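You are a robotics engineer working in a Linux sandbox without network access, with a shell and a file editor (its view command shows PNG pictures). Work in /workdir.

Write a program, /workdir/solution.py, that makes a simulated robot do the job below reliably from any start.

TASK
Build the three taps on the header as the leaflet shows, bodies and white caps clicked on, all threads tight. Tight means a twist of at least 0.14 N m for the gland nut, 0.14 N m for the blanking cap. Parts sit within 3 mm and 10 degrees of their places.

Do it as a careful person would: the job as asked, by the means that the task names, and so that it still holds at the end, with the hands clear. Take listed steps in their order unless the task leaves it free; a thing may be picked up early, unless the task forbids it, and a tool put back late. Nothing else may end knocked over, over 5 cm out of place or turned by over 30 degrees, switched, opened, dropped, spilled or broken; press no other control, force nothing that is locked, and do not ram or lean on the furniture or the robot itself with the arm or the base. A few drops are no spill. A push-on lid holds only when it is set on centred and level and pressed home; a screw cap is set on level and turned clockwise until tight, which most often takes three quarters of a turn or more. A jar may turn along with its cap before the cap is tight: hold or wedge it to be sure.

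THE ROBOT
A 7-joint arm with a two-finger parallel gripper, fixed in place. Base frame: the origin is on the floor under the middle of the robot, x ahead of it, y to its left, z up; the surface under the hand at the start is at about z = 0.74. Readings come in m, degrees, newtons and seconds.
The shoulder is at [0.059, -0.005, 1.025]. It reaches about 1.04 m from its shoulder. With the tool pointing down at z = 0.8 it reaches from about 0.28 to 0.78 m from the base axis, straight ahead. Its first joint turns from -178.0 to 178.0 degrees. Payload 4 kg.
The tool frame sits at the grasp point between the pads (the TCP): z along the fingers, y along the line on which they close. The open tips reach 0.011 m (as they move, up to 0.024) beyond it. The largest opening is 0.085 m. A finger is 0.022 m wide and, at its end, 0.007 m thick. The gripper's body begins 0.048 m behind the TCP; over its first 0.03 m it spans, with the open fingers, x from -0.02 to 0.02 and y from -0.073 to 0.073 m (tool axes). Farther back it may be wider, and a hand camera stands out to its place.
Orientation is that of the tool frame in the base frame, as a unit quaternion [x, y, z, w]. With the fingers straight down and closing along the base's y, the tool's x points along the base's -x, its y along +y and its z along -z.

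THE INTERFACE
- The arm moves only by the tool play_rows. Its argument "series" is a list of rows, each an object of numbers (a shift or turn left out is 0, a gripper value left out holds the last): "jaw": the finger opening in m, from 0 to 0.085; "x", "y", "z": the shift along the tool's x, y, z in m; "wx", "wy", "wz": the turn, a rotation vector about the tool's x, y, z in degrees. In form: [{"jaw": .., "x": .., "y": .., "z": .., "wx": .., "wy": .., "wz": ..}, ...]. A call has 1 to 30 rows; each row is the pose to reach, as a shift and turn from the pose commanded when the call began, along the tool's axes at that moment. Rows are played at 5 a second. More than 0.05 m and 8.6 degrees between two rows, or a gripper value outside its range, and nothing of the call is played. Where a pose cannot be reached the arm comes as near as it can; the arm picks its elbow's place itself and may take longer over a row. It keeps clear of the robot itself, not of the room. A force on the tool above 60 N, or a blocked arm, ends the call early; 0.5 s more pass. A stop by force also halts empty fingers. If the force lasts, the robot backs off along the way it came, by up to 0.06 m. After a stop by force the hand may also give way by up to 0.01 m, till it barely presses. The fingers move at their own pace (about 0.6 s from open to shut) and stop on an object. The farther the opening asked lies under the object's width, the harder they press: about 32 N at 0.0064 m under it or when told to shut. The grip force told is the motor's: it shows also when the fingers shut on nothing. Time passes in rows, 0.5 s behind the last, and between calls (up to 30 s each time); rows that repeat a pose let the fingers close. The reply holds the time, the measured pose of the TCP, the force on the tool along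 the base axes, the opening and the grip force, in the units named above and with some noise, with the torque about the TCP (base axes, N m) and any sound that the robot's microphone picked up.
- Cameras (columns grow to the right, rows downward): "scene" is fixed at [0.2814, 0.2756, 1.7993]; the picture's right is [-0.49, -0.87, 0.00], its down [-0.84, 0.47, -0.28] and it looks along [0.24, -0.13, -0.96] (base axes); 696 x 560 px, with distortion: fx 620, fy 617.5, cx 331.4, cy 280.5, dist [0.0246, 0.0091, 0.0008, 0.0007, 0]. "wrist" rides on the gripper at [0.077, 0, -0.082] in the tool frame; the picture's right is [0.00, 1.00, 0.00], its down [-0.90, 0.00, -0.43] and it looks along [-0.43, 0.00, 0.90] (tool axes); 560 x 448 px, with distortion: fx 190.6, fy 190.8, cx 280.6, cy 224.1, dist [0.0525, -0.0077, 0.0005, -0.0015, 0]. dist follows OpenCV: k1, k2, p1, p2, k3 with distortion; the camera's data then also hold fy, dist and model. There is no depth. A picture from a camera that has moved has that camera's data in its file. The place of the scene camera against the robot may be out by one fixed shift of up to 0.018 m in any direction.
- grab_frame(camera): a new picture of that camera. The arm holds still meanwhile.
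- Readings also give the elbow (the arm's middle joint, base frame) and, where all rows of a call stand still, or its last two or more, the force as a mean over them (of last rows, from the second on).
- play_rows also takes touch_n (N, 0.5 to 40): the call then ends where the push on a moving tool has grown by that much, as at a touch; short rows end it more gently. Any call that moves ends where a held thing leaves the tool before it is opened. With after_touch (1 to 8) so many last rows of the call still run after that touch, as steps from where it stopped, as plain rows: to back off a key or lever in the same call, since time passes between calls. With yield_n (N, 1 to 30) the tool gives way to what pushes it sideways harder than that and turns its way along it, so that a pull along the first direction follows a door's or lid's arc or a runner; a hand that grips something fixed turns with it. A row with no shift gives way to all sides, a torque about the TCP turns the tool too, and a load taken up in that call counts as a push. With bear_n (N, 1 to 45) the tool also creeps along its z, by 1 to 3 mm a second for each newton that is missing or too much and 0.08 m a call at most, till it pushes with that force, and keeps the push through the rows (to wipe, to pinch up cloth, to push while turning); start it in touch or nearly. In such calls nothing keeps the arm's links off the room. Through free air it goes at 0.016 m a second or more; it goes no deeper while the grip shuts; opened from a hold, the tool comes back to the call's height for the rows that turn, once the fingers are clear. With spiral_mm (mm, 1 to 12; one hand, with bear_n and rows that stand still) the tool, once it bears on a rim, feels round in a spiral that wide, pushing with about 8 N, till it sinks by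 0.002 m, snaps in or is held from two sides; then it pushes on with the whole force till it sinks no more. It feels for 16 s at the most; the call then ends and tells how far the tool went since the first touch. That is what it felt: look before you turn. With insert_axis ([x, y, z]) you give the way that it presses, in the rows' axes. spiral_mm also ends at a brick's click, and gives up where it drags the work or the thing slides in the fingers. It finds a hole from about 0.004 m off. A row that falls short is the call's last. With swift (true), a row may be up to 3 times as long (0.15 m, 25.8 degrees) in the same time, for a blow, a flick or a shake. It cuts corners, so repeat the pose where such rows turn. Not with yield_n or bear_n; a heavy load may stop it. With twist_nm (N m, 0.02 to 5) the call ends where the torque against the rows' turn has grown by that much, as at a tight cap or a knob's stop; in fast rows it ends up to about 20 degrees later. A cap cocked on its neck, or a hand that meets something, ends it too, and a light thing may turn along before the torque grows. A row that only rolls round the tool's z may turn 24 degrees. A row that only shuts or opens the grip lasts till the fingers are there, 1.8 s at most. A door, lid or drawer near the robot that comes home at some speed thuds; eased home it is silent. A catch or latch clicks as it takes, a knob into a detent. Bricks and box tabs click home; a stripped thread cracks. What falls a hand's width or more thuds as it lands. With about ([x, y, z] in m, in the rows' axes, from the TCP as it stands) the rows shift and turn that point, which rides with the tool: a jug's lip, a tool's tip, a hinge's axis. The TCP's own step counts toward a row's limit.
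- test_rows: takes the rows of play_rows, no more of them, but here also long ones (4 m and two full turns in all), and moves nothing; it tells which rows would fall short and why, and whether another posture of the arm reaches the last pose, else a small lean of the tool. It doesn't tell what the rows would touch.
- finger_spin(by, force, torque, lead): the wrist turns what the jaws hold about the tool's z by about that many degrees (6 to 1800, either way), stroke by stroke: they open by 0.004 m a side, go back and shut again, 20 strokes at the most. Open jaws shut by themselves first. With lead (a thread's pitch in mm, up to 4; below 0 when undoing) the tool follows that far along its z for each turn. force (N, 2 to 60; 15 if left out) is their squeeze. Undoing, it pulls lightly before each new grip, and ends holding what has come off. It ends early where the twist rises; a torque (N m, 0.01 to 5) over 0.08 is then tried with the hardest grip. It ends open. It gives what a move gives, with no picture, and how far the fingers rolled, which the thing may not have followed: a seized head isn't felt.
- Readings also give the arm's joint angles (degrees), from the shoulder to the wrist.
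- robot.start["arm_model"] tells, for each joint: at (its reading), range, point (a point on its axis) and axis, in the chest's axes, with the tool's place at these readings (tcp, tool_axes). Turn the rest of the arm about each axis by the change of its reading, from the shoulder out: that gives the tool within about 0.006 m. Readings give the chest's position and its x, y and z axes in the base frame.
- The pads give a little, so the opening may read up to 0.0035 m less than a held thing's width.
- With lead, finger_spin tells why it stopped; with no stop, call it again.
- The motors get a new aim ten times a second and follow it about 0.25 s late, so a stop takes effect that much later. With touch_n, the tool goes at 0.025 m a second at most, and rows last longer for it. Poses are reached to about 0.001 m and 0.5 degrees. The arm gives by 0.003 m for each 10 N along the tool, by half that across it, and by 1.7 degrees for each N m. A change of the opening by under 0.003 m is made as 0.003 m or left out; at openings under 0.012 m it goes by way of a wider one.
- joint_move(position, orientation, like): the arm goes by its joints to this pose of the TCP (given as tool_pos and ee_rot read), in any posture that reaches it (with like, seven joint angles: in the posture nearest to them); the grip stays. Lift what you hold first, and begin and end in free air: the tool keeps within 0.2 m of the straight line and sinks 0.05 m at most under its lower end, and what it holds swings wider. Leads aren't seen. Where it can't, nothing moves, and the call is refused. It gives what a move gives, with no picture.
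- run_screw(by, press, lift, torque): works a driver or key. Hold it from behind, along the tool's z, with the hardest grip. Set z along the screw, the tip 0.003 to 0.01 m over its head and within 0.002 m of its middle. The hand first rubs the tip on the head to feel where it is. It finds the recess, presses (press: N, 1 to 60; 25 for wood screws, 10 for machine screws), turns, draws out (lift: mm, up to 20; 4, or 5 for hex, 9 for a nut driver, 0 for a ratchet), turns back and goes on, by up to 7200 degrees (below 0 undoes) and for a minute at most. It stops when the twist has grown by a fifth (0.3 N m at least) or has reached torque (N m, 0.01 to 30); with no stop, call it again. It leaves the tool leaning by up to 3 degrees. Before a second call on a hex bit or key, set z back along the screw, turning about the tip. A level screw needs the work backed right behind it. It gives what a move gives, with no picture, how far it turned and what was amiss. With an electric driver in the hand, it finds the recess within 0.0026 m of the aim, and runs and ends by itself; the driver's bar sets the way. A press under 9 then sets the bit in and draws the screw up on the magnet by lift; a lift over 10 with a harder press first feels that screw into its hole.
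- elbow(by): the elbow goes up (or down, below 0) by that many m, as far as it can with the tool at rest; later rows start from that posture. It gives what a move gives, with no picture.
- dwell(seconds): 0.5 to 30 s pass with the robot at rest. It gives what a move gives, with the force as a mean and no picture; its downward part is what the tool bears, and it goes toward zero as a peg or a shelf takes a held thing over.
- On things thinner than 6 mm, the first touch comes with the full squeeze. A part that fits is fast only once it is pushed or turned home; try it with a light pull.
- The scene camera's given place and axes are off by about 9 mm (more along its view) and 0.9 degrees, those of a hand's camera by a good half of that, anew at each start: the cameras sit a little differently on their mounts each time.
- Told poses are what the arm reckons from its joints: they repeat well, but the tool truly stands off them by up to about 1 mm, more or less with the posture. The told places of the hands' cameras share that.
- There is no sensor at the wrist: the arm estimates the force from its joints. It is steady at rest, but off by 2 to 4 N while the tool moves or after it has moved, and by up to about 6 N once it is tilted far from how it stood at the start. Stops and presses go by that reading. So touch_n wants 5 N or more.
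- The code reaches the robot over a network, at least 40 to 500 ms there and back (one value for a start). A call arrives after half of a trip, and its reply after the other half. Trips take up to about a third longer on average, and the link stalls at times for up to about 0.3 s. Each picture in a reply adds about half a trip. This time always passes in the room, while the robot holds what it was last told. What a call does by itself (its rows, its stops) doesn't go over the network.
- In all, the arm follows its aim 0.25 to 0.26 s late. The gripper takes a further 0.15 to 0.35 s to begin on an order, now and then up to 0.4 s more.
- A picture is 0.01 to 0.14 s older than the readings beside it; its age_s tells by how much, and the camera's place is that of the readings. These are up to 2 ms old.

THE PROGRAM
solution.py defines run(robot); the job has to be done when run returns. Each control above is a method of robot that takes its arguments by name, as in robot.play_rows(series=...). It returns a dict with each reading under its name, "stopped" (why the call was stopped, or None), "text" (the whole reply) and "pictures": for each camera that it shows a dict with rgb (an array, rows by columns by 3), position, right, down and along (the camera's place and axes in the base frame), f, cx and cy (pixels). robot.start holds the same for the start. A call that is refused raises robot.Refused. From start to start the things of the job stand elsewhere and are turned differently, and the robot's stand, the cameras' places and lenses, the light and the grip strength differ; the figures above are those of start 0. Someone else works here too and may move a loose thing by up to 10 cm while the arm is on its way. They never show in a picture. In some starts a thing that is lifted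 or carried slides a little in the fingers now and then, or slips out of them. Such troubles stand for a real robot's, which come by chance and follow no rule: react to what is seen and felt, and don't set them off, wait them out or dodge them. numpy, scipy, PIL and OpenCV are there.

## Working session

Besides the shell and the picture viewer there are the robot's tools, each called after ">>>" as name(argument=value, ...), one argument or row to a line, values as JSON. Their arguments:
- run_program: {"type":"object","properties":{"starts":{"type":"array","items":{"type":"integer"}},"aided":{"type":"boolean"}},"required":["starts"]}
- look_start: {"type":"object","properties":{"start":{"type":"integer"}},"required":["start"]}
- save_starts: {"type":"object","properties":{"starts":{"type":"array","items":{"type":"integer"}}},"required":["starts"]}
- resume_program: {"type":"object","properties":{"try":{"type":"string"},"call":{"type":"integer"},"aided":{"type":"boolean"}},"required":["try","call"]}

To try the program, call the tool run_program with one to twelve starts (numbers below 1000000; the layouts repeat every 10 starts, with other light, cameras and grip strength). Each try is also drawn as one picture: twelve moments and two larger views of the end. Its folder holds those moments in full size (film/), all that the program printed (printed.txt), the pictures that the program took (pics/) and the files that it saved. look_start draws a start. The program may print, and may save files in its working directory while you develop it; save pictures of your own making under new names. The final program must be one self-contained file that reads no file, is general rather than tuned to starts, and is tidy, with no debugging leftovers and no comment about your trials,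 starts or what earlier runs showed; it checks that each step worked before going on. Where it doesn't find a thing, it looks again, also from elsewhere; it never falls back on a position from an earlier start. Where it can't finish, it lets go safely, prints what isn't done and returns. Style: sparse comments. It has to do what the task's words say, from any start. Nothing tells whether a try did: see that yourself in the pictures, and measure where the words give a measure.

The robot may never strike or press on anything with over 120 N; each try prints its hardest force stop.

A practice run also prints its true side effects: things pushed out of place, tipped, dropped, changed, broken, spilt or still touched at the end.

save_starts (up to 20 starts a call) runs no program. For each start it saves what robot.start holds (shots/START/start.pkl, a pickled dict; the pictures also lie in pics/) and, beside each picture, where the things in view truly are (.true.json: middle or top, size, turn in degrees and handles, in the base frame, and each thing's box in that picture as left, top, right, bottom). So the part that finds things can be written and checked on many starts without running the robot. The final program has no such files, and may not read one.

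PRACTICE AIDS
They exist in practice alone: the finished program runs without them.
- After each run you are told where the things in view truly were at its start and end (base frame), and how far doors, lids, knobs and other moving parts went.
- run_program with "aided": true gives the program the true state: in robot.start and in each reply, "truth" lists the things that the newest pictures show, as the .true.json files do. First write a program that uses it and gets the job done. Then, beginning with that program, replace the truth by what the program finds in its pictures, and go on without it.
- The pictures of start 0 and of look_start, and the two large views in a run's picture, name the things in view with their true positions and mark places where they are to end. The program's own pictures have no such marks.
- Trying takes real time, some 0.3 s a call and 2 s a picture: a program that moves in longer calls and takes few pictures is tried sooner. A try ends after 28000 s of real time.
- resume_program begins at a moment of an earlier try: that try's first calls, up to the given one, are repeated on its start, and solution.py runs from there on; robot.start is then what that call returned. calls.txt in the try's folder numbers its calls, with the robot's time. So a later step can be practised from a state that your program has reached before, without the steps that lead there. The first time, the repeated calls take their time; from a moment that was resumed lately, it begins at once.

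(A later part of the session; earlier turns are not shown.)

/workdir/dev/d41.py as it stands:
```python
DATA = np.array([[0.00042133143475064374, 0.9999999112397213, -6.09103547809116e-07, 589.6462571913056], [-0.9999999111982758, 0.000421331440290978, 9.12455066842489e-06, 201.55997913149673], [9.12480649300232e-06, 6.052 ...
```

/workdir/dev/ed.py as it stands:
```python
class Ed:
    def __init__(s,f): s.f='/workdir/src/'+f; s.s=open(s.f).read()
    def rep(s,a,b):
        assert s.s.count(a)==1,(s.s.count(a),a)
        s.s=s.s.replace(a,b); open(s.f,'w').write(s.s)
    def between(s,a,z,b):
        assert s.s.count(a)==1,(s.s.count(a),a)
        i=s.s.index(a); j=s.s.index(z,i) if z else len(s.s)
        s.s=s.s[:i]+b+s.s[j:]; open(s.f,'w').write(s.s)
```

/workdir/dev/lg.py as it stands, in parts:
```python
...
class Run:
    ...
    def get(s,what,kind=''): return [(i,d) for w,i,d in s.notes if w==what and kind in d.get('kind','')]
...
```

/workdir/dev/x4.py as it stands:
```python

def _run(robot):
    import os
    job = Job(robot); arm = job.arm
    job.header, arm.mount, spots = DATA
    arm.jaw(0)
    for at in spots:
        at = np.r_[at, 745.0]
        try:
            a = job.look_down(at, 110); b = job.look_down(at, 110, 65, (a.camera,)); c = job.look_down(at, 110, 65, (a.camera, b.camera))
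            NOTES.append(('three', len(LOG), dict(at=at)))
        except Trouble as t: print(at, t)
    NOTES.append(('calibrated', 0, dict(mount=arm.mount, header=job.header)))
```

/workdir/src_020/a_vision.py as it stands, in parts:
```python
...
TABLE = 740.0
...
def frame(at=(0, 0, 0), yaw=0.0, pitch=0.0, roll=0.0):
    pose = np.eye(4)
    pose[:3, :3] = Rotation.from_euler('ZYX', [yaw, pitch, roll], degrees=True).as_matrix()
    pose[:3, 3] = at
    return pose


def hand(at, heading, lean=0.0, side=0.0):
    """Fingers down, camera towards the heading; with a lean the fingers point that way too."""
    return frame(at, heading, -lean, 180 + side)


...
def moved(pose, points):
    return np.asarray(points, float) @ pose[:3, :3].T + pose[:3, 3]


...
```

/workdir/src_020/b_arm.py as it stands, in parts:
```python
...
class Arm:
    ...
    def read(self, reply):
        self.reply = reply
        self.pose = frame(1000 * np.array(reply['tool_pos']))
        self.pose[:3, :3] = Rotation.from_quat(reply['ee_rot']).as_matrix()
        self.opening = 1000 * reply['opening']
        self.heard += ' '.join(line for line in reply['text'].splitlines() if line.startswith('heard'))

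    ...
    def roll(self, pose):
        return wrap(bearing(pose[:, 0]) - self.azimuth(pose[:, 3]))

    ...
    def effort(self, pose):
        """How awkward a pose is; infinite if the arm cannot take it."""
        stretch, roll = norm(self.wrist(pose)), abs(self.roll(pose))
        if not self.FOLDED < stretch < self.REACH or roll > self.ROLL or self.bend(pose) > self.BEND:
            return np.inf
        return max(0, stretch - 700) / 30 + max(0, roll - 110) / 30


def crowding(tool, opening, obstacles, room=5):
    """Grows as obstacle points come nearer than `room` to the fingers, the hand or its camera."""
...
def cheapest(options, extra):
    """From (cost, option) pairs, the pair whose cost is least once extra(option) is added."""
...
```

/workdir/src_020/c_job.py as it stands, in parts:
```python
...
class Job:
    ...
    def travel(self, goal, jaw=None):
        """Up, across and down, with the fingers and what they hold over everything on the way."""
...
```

View /workdir/v/a.png

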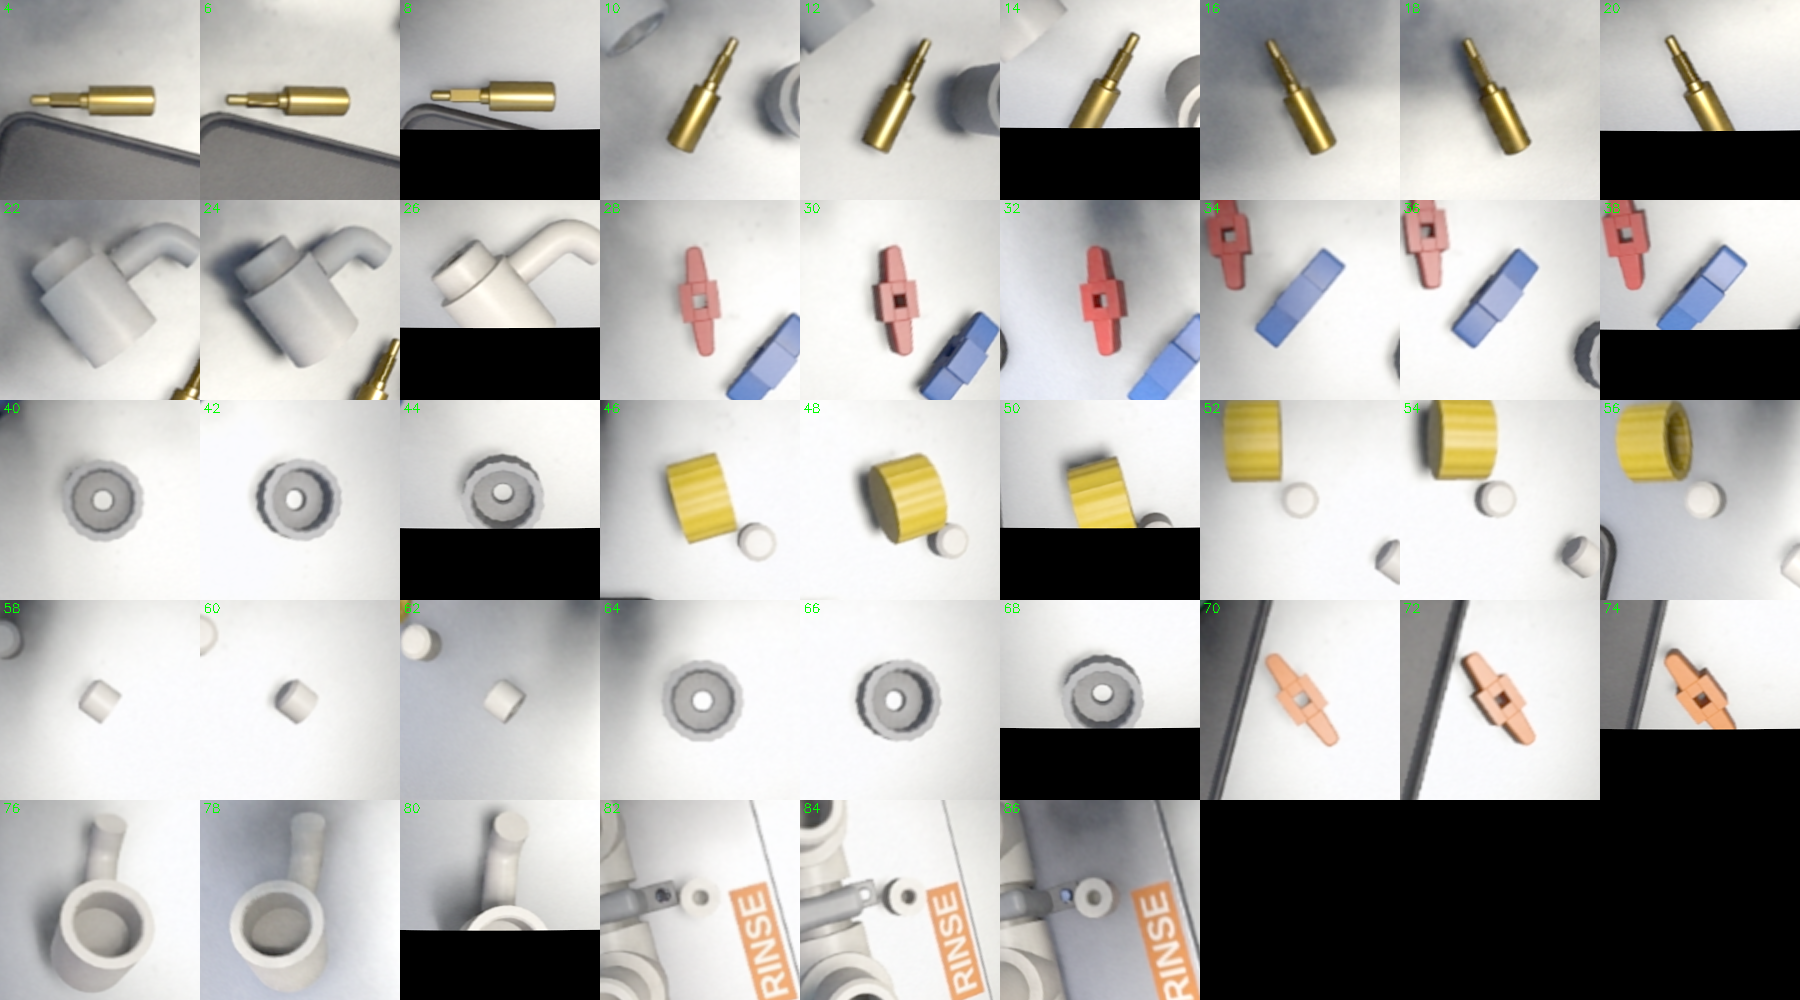

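```bash
cd /workdir; for d in runs/019_*; do grep -m1 ' stock' $d/printed.txt | sed 's/([-0-9,]*)//g' | cut -c1-230; done; grep -h -i 'STOP' runs/01[2-9]_*/printed.txt | cut -c1-200; cat dev/t2.py
```

```text
  stock #34 bod0.76 bod0.68 bod0.68 sea0.79 sea0.79 sea0.76 bla0.75 red0.55 blu0.58 ora0.54 spi0.43 spi0.41 spi0.39 gla0.75 gla0.74 gla0.73 whi0.78 whi0.72 whi0.48
  stock #34 bod0.74 bod0.69 bod0.68 sea0.76 sea0.75 sea0.75 bla0.75 red0.54 blu0.55 ora0.51 spi0.44 spi0.42 spi0.35 gla0.79 gla0.75 gla0.74 whi0.78 whi0.72 whi0.70
  stock #46 bod0.72 bod0.68 bod0.67 bod0.32 sea0.77 sea0.75 sea0.72 bla0.78 red0.57 blu0.49 ora0.56 spi0.43 spi0.41 spi0.38 gla0.73 gla0.70 gla0.56 whi0.77 whi0.72 whi0.63 whi0.33
  stock #35 bod0.73 bod0.66 bod0.64 sea0.78 sea0.78 sea0.74 bla0.76 red0.53 blu0.55 ora0.52 spi0.38 spi0.37 spi0.37 gla0.74 gla0.71 gla0.66 whi0.70 whi0.69 whi0.51
  stock #34 bod0.67 bod0.66 bod0.64 sea0.77 sea0.73 sea0.73 bla0.71 red0.59 blu0.54 ora0.56 spi0.40 spi0.36 spi0.34 gla0.73 gla0.72 gla0.71 whi0.77 whi0.58 whi0.51
  stock #35 bod0.70 bod0.67 bod0.66 sea0.77 sea0.75 sea0.72 bla0.78 red0.52 blu0.49 ora0.50 spi0.41 spi0.39 spi0.31 gla0.76 gla0.75 gla0.70 whi0.79 whi0.73 whi0.72
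  stock #35 bod0.68 bod0.64 bod0.61 sea0.75 sea0.73 sea0.72 bla0.73 red0.54 blu0.44 ora0.48 spi0.37 spi0.36 spi0.35 gla0.69 gla0.59 gla0.59 whi0.74 whi0.74 whi0.73
  stock #34 bod0.71 bod0.67 bod0.65 sea0.76 sea0.73 sea0.73 bla0.76 red0.56 blu0.55 ora0.54 spi0.40 spi0.38 spi0.19 gla0.74 gla0.74 gla0.72 whi0.77 whi0.72 whi0.63
  stock #35 bod0.66 bod0.65 bod0.63 sea0.77 sea0.74 sea0.74 bla0.76 red0.57 blu0.53 ora0.54 spi0.38 spi0.36 spi0.34 gla0.76 gla0.75 gla0.74 whi0.76 whi0.71 whi0.57
  stock #34 bod0.70 bod0.66 bod0.64 sea0.73 sea0.73 sea0.72 bla0.75 red0.52 blu0.50 ora0.52 spi0.39 spi0.37 spi0.36 gla0.73 gla0.70 gla0.55 whi0.75 whi0.75 whi0.71
  stock #35 bod0.68 bod0.67 bod0.65 sea0.79 sea0.77 sea0.75 bla0.74 red0.56 blu0.53 ora0.58 spi0.40 spi0.37 spi0.36 gla0.75 gla0.74 gla0.73 whi0.73 whi0.72 whi0.71
  stock #35 bod0.72 bod0.70 bod0.63 sea0.78 sea0.75 sea0.75 bla0.78 red0.56 blu0.53 ora0.50 spi0.37 spi0.36 spi0.33 gla0.73 gla0.69 gla0.63 whi0.74 whi0.72 whi0.70
Stopped: the arm fell short of its aim
Stopped: the arm fell short of its aim
Stopped: it does not click
Stopped: it does not click
    # 89 STOP stopped in row 7: the held thing left the tool; the commanded pose is now the measured one
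seal on the RINSE outlet: stopped in row 7: the held thing left the tool; the commanded pose is now the measured one
Stopped: it does not click
Stopped: it does not click
Stopped: it is not on its outlet
Stopped: gave up
Stopped: gave up
Stopped: the arm fell short of its aim
Stopped: the white cap on the RINSE outlet could not be fitted
Stopped: the body on the RINSE outlet could not be fitted
    # 46 STOP stopped in row 12: the held thing left the tool; the commanded pose is now the measured one
seal on the HOT outlet: stopped in row 12: the held thing left the tool; the commanded pose is now the measured one
from lg import *
import collections
D=collections.defaultdict(list)
for n,s in [(15,s) for s in range(30,40)]:
    r=Run(n,s); V=[r.view(i) for i in r.pics[:6]]
    T={(t['name'],tuple(t['centre'])):t for v in V for t in v.truth or []}
    fl=r.header[2,3]-70+np.array([0,4])
    for kind in [BODY,SEAL,BLANK,*HANDLES,SPINDLE,NUT,CAP]:
        for sc,p in find(V,kind,fl):
            if sc<0.12: continue
            c=moved(p,(21*(kind is BODY),0,kind.height/2))
            t=min(T.values(),key=lambda t:norm(np.array(t['centre'])[:2]*1000-c[:2])); d=norm(np.array(t['centre'])[:2]*1000-c[:2])
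            ok=d<9 and t['name'].split()[-1]==kind.name.split()[-1] and ('blank' in t['name'])==('blank' in kind.name)
            loc=moved(inv(r.header),c)
            b=np.mean([rgb.mean()/np.percentile(v.rgb.mean(2),90) for v,rgb in skin_colours(V,kind,p)])
            D[kind.name,ok].append((round(sc,2),round(float(b),2),s,t['name'] if d<30 else 'hdr' if abs(loc[1])<25 and -120<loc[0]<180 else '-',round(d)))
for (k,ok),L in sorted(D.items()):
    L.sort(reverse=not ok)
    print(k,ok,len(L),' '.join(f'{a:.2f}/{b:.2f}/s{s}/{n}/{d}' for a,b,s,n,d in L[:9]))
for ok in (True,False):
    L=sorted([l for l in D['white cap',ok] if ok or (l[3]=='-' and l[0]>.2)],key=lambda l:l[1],reverse=not ok); print(ok,L[:14])
```

```bash
cd /workdir; dev/sm 019 170 | grep -v calibrated | head -70
```

```text
#### /workdir/runs/019_start31
  step =========== body on the HOT outlet t=155 #92
body on the HOT outlet: the body is no longer there
  step =========== spindle on the HOT outlet t=378 #213
spindle on the HOT outlet: the fingers missed the spindle
  step =========== white cap on the HOT outlet t=1035 #507
white cap on the HOT outlet: something is in the way of the hand
  step =========== white cap on the RINSE outlet t=1159 #577
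    # 593 ['heard: thud']
white cap on the RINSE outlet: it is not on the outlet
white cap on the RINSE outlet: no white cap is to be seen
  trouble t=1230 #627 p=[450.2 429.6 964.7] psi=0 F=[-0.   1.3 -0.9] Mz=-0.07 op=0.0 gf=27.0 heard: thud
white cap on the RINSE outlet: no white cap is to be seen
  trouble t=1280 #659 p=[448.9 430.  964.6] psi=-0 F=[-0.2  0.3 -1.4] Mz=0.09 op=0.0 gf=29.8 heard: thud
white cap on the RINSE outlet: no white cap is to be seen
  trouble t=1329 #690 p=[450.7 429.9 965.4] psi=-0 F=[-0.9  1.3 -0.7] Mz=-0.07 op=0.0 gf=30.4 heard: thud
white cap on the RINSE outlet: no white cap is to be seen
  trouble t=1378 #721 p=[449.6 429.7 965.4] psi=0 F=[ 0.1  0.  -1.3] Mz=0.03 op=0.0 gf=31.0 heard: thud
white cap on the RINSE outlet: no white cap is to be seen
  trouble t=1427 #752 p=[449.5 429.9 964.6] psi=-0 F=[ 0.8  0.5 -1.6] Mz=-0.05 op=0.0 gf=30.2 heard: thud
white cap on the RINSE outlet: no white cap is to be seen
  trouble t=1476 #783 p=[450.6 430.  966.1] psi=-0 F=[-0.4  0.7 -1.2] Mz=-0.01 op=0.0 gf=30.5 heard: thud
white cap on the RINSE outlet: no white cap is to be seen
  trouble t=1525 #814 p=[450.1 429.5 965.2] psi=0 F=[ 0.4 -0.3 -1. ] Mz=0.15 op=0.0 gf=30.1 heard: thud
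Stopped: the white cap on the RINSE outlet could not be fitted
Not done: white cap on the RINSE outlet; blanking cap on the spare outlet
LAST 
#### /workdir/runs/019_start33
  step =========== blanking cap on the spare outlet t=1106 #513
The three taps are built and the spare outlet is capped.
LAST 
#### /workdir/runs/019_start40
  step =========== orange handle on the RINSE outlet t=1025 #439
orange handle on the RINSE outlet: the orange handle is no longer there
  step =========== blanking cap on the spare outlet t=1265 #561
The three taps are built and the spare outlet is capped.
LAST 
#### /workdir/runs/019_start41
  step =========== body on the HOT outlet t=183 #98
body on the HOT outlet: the body is no longer there
  step =========== body on the RINSE outlet t=327 #169
body on the RINSE outlet: the body is no longer there
body on the RINSE outlet: the body is no longer there
body on the RINSE outlet: the body is no longer there
body on the RINSE outlet: the body is no longer there
body on the RINSE outlet: it does not go home
body on the RINSE outlet: it does not go home
body on the RINSE outlet: it does not go home
body on the RINSE outlet: it does not go home
Stopped: the body on the RINSE outlet could not be fitted
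Not done: body on the RINSE outlet; spindle on the HOT outlet; spindle on the COLD outlet; spindle on the RINSE outlet; gland nut on the HOT outlet; gland nut on the COLD
LAST 
#### /workdir/runs/019_start42
  step =========== body on the RINSE outlet t=275 #138
body on the RINSE outlet: the body is no longer there
  step =========== blanking cap on the spare outlet t=1314 #589
The three taps are built and the spare outlet is capped.
LAST 
#### /workdir/runs/019_start43
  step =========== seal on the HOT outlet t=56 #35
  set down t=130 #70 p=[ 427.4 -134.6  770.1] psi=-30 F=[ 0.8 -1.8 -0.2] Mz=-0.04 op=10.8 gf=25.5  room=80.00
seal on the HOT outlet: it is not on the outlet
  step =========== blue handle on the COLD outlet t=975 #463
blue handle on the COLD outlet: the blue handle is no longer there
blue handle on the COLD outlet: the blue handle is no longer there
  step =========== blanking cap on the spare outlet t=1268 #631
The three taps are built and the spare outlet is capped.
LAST 
#### /workdir/runs/019_start44
  step =========== spindle on the HOT outlet t=305 #166
```

```bash
cd /workdir/dev; cp -r ../src ../src_021; cat > f1.py <<'E'
from ed import Ed
e=Ed('c_job.py')
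e.between("        for heading, lean, more in product(range(0, 360, 15)","        self.travel(cheapest(options, lambda pose: crowding(pose, arm.opening",
'''        for heading, lean, more, shift in product(range(0, 360, 15), (0, 15, 30, 45), (0, 40, 85), {aside, -aside}):
            pose = hand((0, 0, TABLE + clear + more), heading, lean)
            camera = (pose @ arm.mount)[:3, 3]
            back = (camera[2] - TABLE) * np.tan(np.radians(max(lean - 10, 0)))
            eye = moved(frame(at, heading), (-back, shift, 0))[:2]
            pose[:2, 3] = eye - camera[:2]
            cost = arm.effort(pose) + abs(arm.roll(pose) - arm.roll(arm.aim)) / 200 + lean / 30 + more / 40
            options.append((cost + sum(max(60 - norm(eye - other[:2, 3]), 0) for other in unlike) / 10, pose))
''')
E
python f1.py
python - <<'E'
from lg import *
out='\nALL = {}\n'
for s,n in {41:278, 42:273, 43:282, 44:279}.items():
    r=Run(20,s); c=[l[2]['clock'] for l in r.log[:n] if l[2].get('clock')][-1]
    out+=open(f'd{s}.py').read()+f'\nALL[{c}] = DATA\n'; print(s,c,len(r.log))
open('dall.py','w').write(out)
E
sed -i "s/job.header, arm.mount, spots = DATA/job.header, arm.mount, spots = ALL[min(ALL, key=lambda c: abs(c + 1 - arm.reply['clock']))]/" x4.py
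cd ..; src/build ../dev/x4.py ../dev/dall.py; tail -3 runs/021_start41/calls.txt; sed -n 276,282p runs/021_start41/calls.txt | cut -c1-100
```

```text
41 531.4 278
42 570.7 273
43 516.9 282
44 559.4 279
362 620.8 s grab_frame
363 622.9 s play_rows
364 623.1 s grab_frame
276 529.1 s grab_frame
277 531.4 s play_rows
278 531.5 s grab_frame
279 532.9 s dwell
280 533.9 s play_rows
281 536.1 s play_rows
282 536.2 s grab_frame
```

>>> resume_program(
  try="020_start41",
  call=278,
  aided=true,
)

```text
start 41: the program ran to its end; ended at 623 s after 86 calls; force stops 0; side effects: none; picture: runs/022_start41/film.png
truly, at the start (base frame, m): tap header middle [0.575, 0.17, 0.775], turned -90.0 degrees; outlet seal middle [0.525, 0.532, 0.748], turned -90.0 degrees; tap spindle middle [0.52, -0.03, 0.772], turned -90.0 degrees; red wing handle middle [0.701, 0.056, 0.747], turned 64.0 degrees; outlet seal middle [0.525, 0.452, 0.748], turned -90.0 degrees; tap spindle middle [0.52, -0.11, 0.772], turned -90.0 degrees; blue wing handle middle [0.757, -0.122, 0.751], turned 173.0 degrees; outlet seal middle [0.525, 0.372, 0.748], turned -90.0 degrees; tap spindle middle [0.52, -0.19, 0.772], turned -90.0 degrees; orange wing handle middle [0.639, -0.106, 0.751], turned 142.0 degrees; tap body middle [0.557, 0.603, 0.769], turned -129.0 degrees; gland nut middle [0.617, -0.2, 0.752], turned 177.0 degrees; handle cap middle [0.769, 0.015, 0.747], turned 23.0 degrees; tap body middle [0.722, 0.564, 0.769], turned -7.0 degrees; gland nut middle [0.694, -0.181, 0.752], turned -142.0 degrees; handle cap middle [0.77, -0.074, 0.751], turned 62.0 degrees
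truly, at the end (base frame, m): tap header middle [0.575, 0.17, 0.775], turned -90.0 degrees; outlet seal middle [0.525, 0.531, 0.748], turned -90.0 degrees; tap spindle middle [0.468, -0.275, 0.747], turned 14.0 degrees; red wing handle middle [0.423, 0.003, 0.747], turned 67.0 degrees; outlet seal middle [0.525, 0.451, 0.748], turned -90.0 degrees; tap spindle middle [0.39, -0.214, 0.747], turned 77.0 degrees; blue wing handle middle [0.409, 0.044, 0.749], turned -160.0 degrees; outlet seal middle [0.525, 0.371, 0.748], turned -90.0 degrees; orange wing handle middle [0.455, 0.411, 0.747], turned 141.0 degrees; tap body middle [0.369, -0.153, 0.765], turned -142.0 degrees; gland nut middle [0.366, 0.395, 0.748], turned -86.0 degrees; handle cap middle [0.44, 0.308, 0.747], turned 26.0 degrees; tap body middle [0.701, 0.173, 0.759], turned 156.0 degrees; gland nut middle [0.668, -0.224, 0.752], turned -143.0 degrees; handle cap middle [0.55, 0.098, 0.757], turned 81.0 degrees; tap body middle [0.341, -0.257, 0.753], turned -37.0 degrees
```

>>> resume_program(
  try="020_start42",
  call=273,
  aided=true,
)

```text
start 42: the program ran to its end; ended at 667 s after 80 calls; force stops 0; side effects: none; picture: runs/023_start42/film.png
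truly, at the start (base frame, m): tap header middle [0.575, -0.03, 0.775], turned -90.0 degrees; outlet seal middle [0.517, 0.331, 0.748], turned -89.0 degrees; tap spindle middle [0.52, -0.23, 0.772], turned -90.0 degrees; red wing handle middle [0.776, -0.135, 0.747], turned -153.0 degrees; outlet seal middle [0.519, 0.251, 0.748], turned -89.0 degrees; tap spindle middle [0.52, -0.31, 0.772], turned -90.0 degrees; blue wing handle middle [0.721, -0.271, 0.751], turned 19.0 degrees; outlet seal middle [0.521, 0.171, 0.748], turned -89.0 degrees; tap spindle middle [0.52, -0.39, 0.772], turned -90.0 degrees; orange wing handle middle [0.791, -0.223, 0.751], turned 12.0 degrees; tap body middle [0.684, 0.37, 0.769], turned 42.0 degrees; gland nut middle [0.699, -0.383, 0.752], turned 76.0 degrees; handle cap middle [0.785, -0.291, 0.751], turned -139.0 degrees; tap body middle [0.604, 0.261, 0.769], turned 21.0 degrees; gland nut middle [0.65, -0.317, 0.752], turned -173.0 degrees; handle cap middle [0.695, -0.141, 0.747], turned 158.0 degrees
truly, at the end (base frame, m):
```

>>> resume_program(
  try="020_start43",
  call=282,
  aided=true,
)

```text
start 43: the program ran to its end; ended at 580 s after 68 calls; force stops 0; side effects: header body0 on the floor; picture: runs/024_start43/film.png
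truly, at the start (base frame, m): tap header middle [0.636, -0.09, 0.775], turned -20.0 degrees; outlet seal middle [0.524, 0.238, 0.748], turned -91.0 degrees; tap spindle middle [0.52, -0.33, 0.772], turned -90.0 degrees; red wing handle middle [0.69, -0.237, 0.747], turned 98.0 degrees; outlet seal middle [0.522, 0.158, 0.748], turned -91.0 degrees; tap spindle middle [0.52, -0.41, 0.772], turned -90.0 degrees; blue wing handle middle [0.74, -0.442, 0.751], turned 27.0 degrees; outlet seal middle [0.52, 0.078, 0.748], turned -91.0 degrees; tap spindle middle [0.52, -0.49, 0.772], turned -90.0 degrees; orange wing handle middle [0.636, -0.48, 0.751], turned 123.0 degrees; tap body middle [0.713, 0.268, 0.769], turned -148.0 degrees; gland nut middle [0.747, -0.317, 0.752], turned -95.0 degrees; handle cap middle [0.75, -0.253, 0.747], turned -102.0 degrees; tap body middle [0.625, 0.16, 0.769], turned -11.0 degrees; gland nut middle [0.58, -0.41, 0.752], turned -90.0 degrees; handle cap middle [0.58, -0.348, 0.751], turned -110.0 degrees
truly, at the end (base frame, m): tap header middle [0.636, -0.09, 0.775], turned -20.0 degrees; outlet seal middle [0.524, 0.238, 0.748], turned -91.0 degrees; tap spindle middle [0.429, -0.359, 0.747], turned -97.0 degrees; red wing handle middle [0.433, 0.196, 0.747], turned 162.0 degrees; outlet seal middle [0.522, 0.158, 0.748], turned -91.0 degrees; tap spindle middle [0.383, -0.125, 0.747], turned 73.0 degrees; blue wing handle middle [0.513, -0.354, 0.753], turned -48.0 degrees; outlet seal middle [0.52, 0.078, 0.748], turned -91.0 degrees; tap spindle middle [0.417, 0.35, 0.747], turned -180.0 degrees; orange wing handle middle [0.418, -0.259, 0.749], turned 100.0 degrees; gland nut middle [0.467, 0.336, 0.754], turned -136.0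 degrees; handle cap middle [0.439, -0.381, 0.747], turned -93.0 degrees; tap body middle [0.473, -0.31, 0.761], turned -124.0 degrees; gland nut middle [0.412, -0.096, 0.758], turned 16.0 degrees; handle cap middle [0.222, 0.003, 0.748], turned -157.0 degrees; tap body middle [0.44, 0.136, 0.764], turned -91.0 degrees
```

>>> resume_program(
  try="020_start44",
  call=279,
  aided=true,
)

```text
start 44: the program ran to its end; ended at 636 s after 63 calls; force stops 0; side effects: none; picture: runs/025_start44/film.png
truly, at the start (base frame, m): tap header middle [0.575, -0.03, 0.775], turned -90.0 degrees; outlet seal middle [0.525, 0.332, 0.748], turned -90.0 degrees; tap spindle middle [0.52, -0.23, 0.772], turned -90.0 degrees; red wing handle middle [0.679, -0.398, 0.751], turned -106.0 degrees; outlet seal middle [0.525, 0.252, 0.748], turned -90.0 degrees; tap spindle middle [0.52, -0.31, 0.772], turned -90.0 degrees; blue wing handle middle [0.58, -0.324, 0.751], turned -86.0 degrees; outlet seal middle [0.525, 0.172, 0.748], turned -90.0 degrees; tap spindle middle [0.52, -0.39, 0.772], turned -90.0 degrees; orange wing handle middle [0.609, -0.401, 0.751], turned 115.0 degrees; tap body middle [0.703, 0.342, 0.769], turned -59.0 degrees; gland nut middle [0.734, -0.148, 0.748], turned 83.0 degrees; handle cap middle [0.659, -0.244, 0.751], turned -78.0 degrees; tap body middle [0.601, 0.245, 0.769], turned -75.0 degrees; gland nut middle [0.727, -0.086, 0.748], turned 134.0 degrees; handle cap middle [0.754, -0.403, 0.751], turned -78.0 degrees
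truly, at the end (base frame, m): tap header middle [0.575, -0.03, 0.775], turned -90.0 degrees; outlet seal middle [0.525, 0.332, 0.748], turned -90.0 degrees; tap spindle middle [0.433, 0.021, 0.747], turned -128.0 degrees; red wing handle middle [0.464, -0.194, 0.749], turned -116.0 degrees; outlet seal middle [0.525, 0.252, 0.748], turned -90.0 degrees; tap spindle middle [0.381, -0.284, 0.747], turned -88.0 degrees; blue wing handle middle [0.398, -0.008, 0.747], turned -85.0 degrees; outlet seal middle [0.525, 0.172, 0.748], turned -90.0 degrees; tap spindle middle [0.413, 0.345, 0.747], turned -77.0 degrees; orange wing handle middle [0.459, 0.075, 0.747], turned 123.0 degrees; tap body middle [0.517, -0.351, 0.757], turned -177.0 degrees; gland nut middle [0.44, -0.079, 0.748], turned 87.0 degrees; handle cap middle [0.435, 0.383, 0.747], turned -74.0 degrees; tap body middle [0.385, 0.425, 0.753], turned 130.0 degrees; gland nut middle [0.452, -0.279, 0.748], turned 118.0 degrees; handle cap middle [0.429, 0.081, 0.747], turned -23.0 degrees
```

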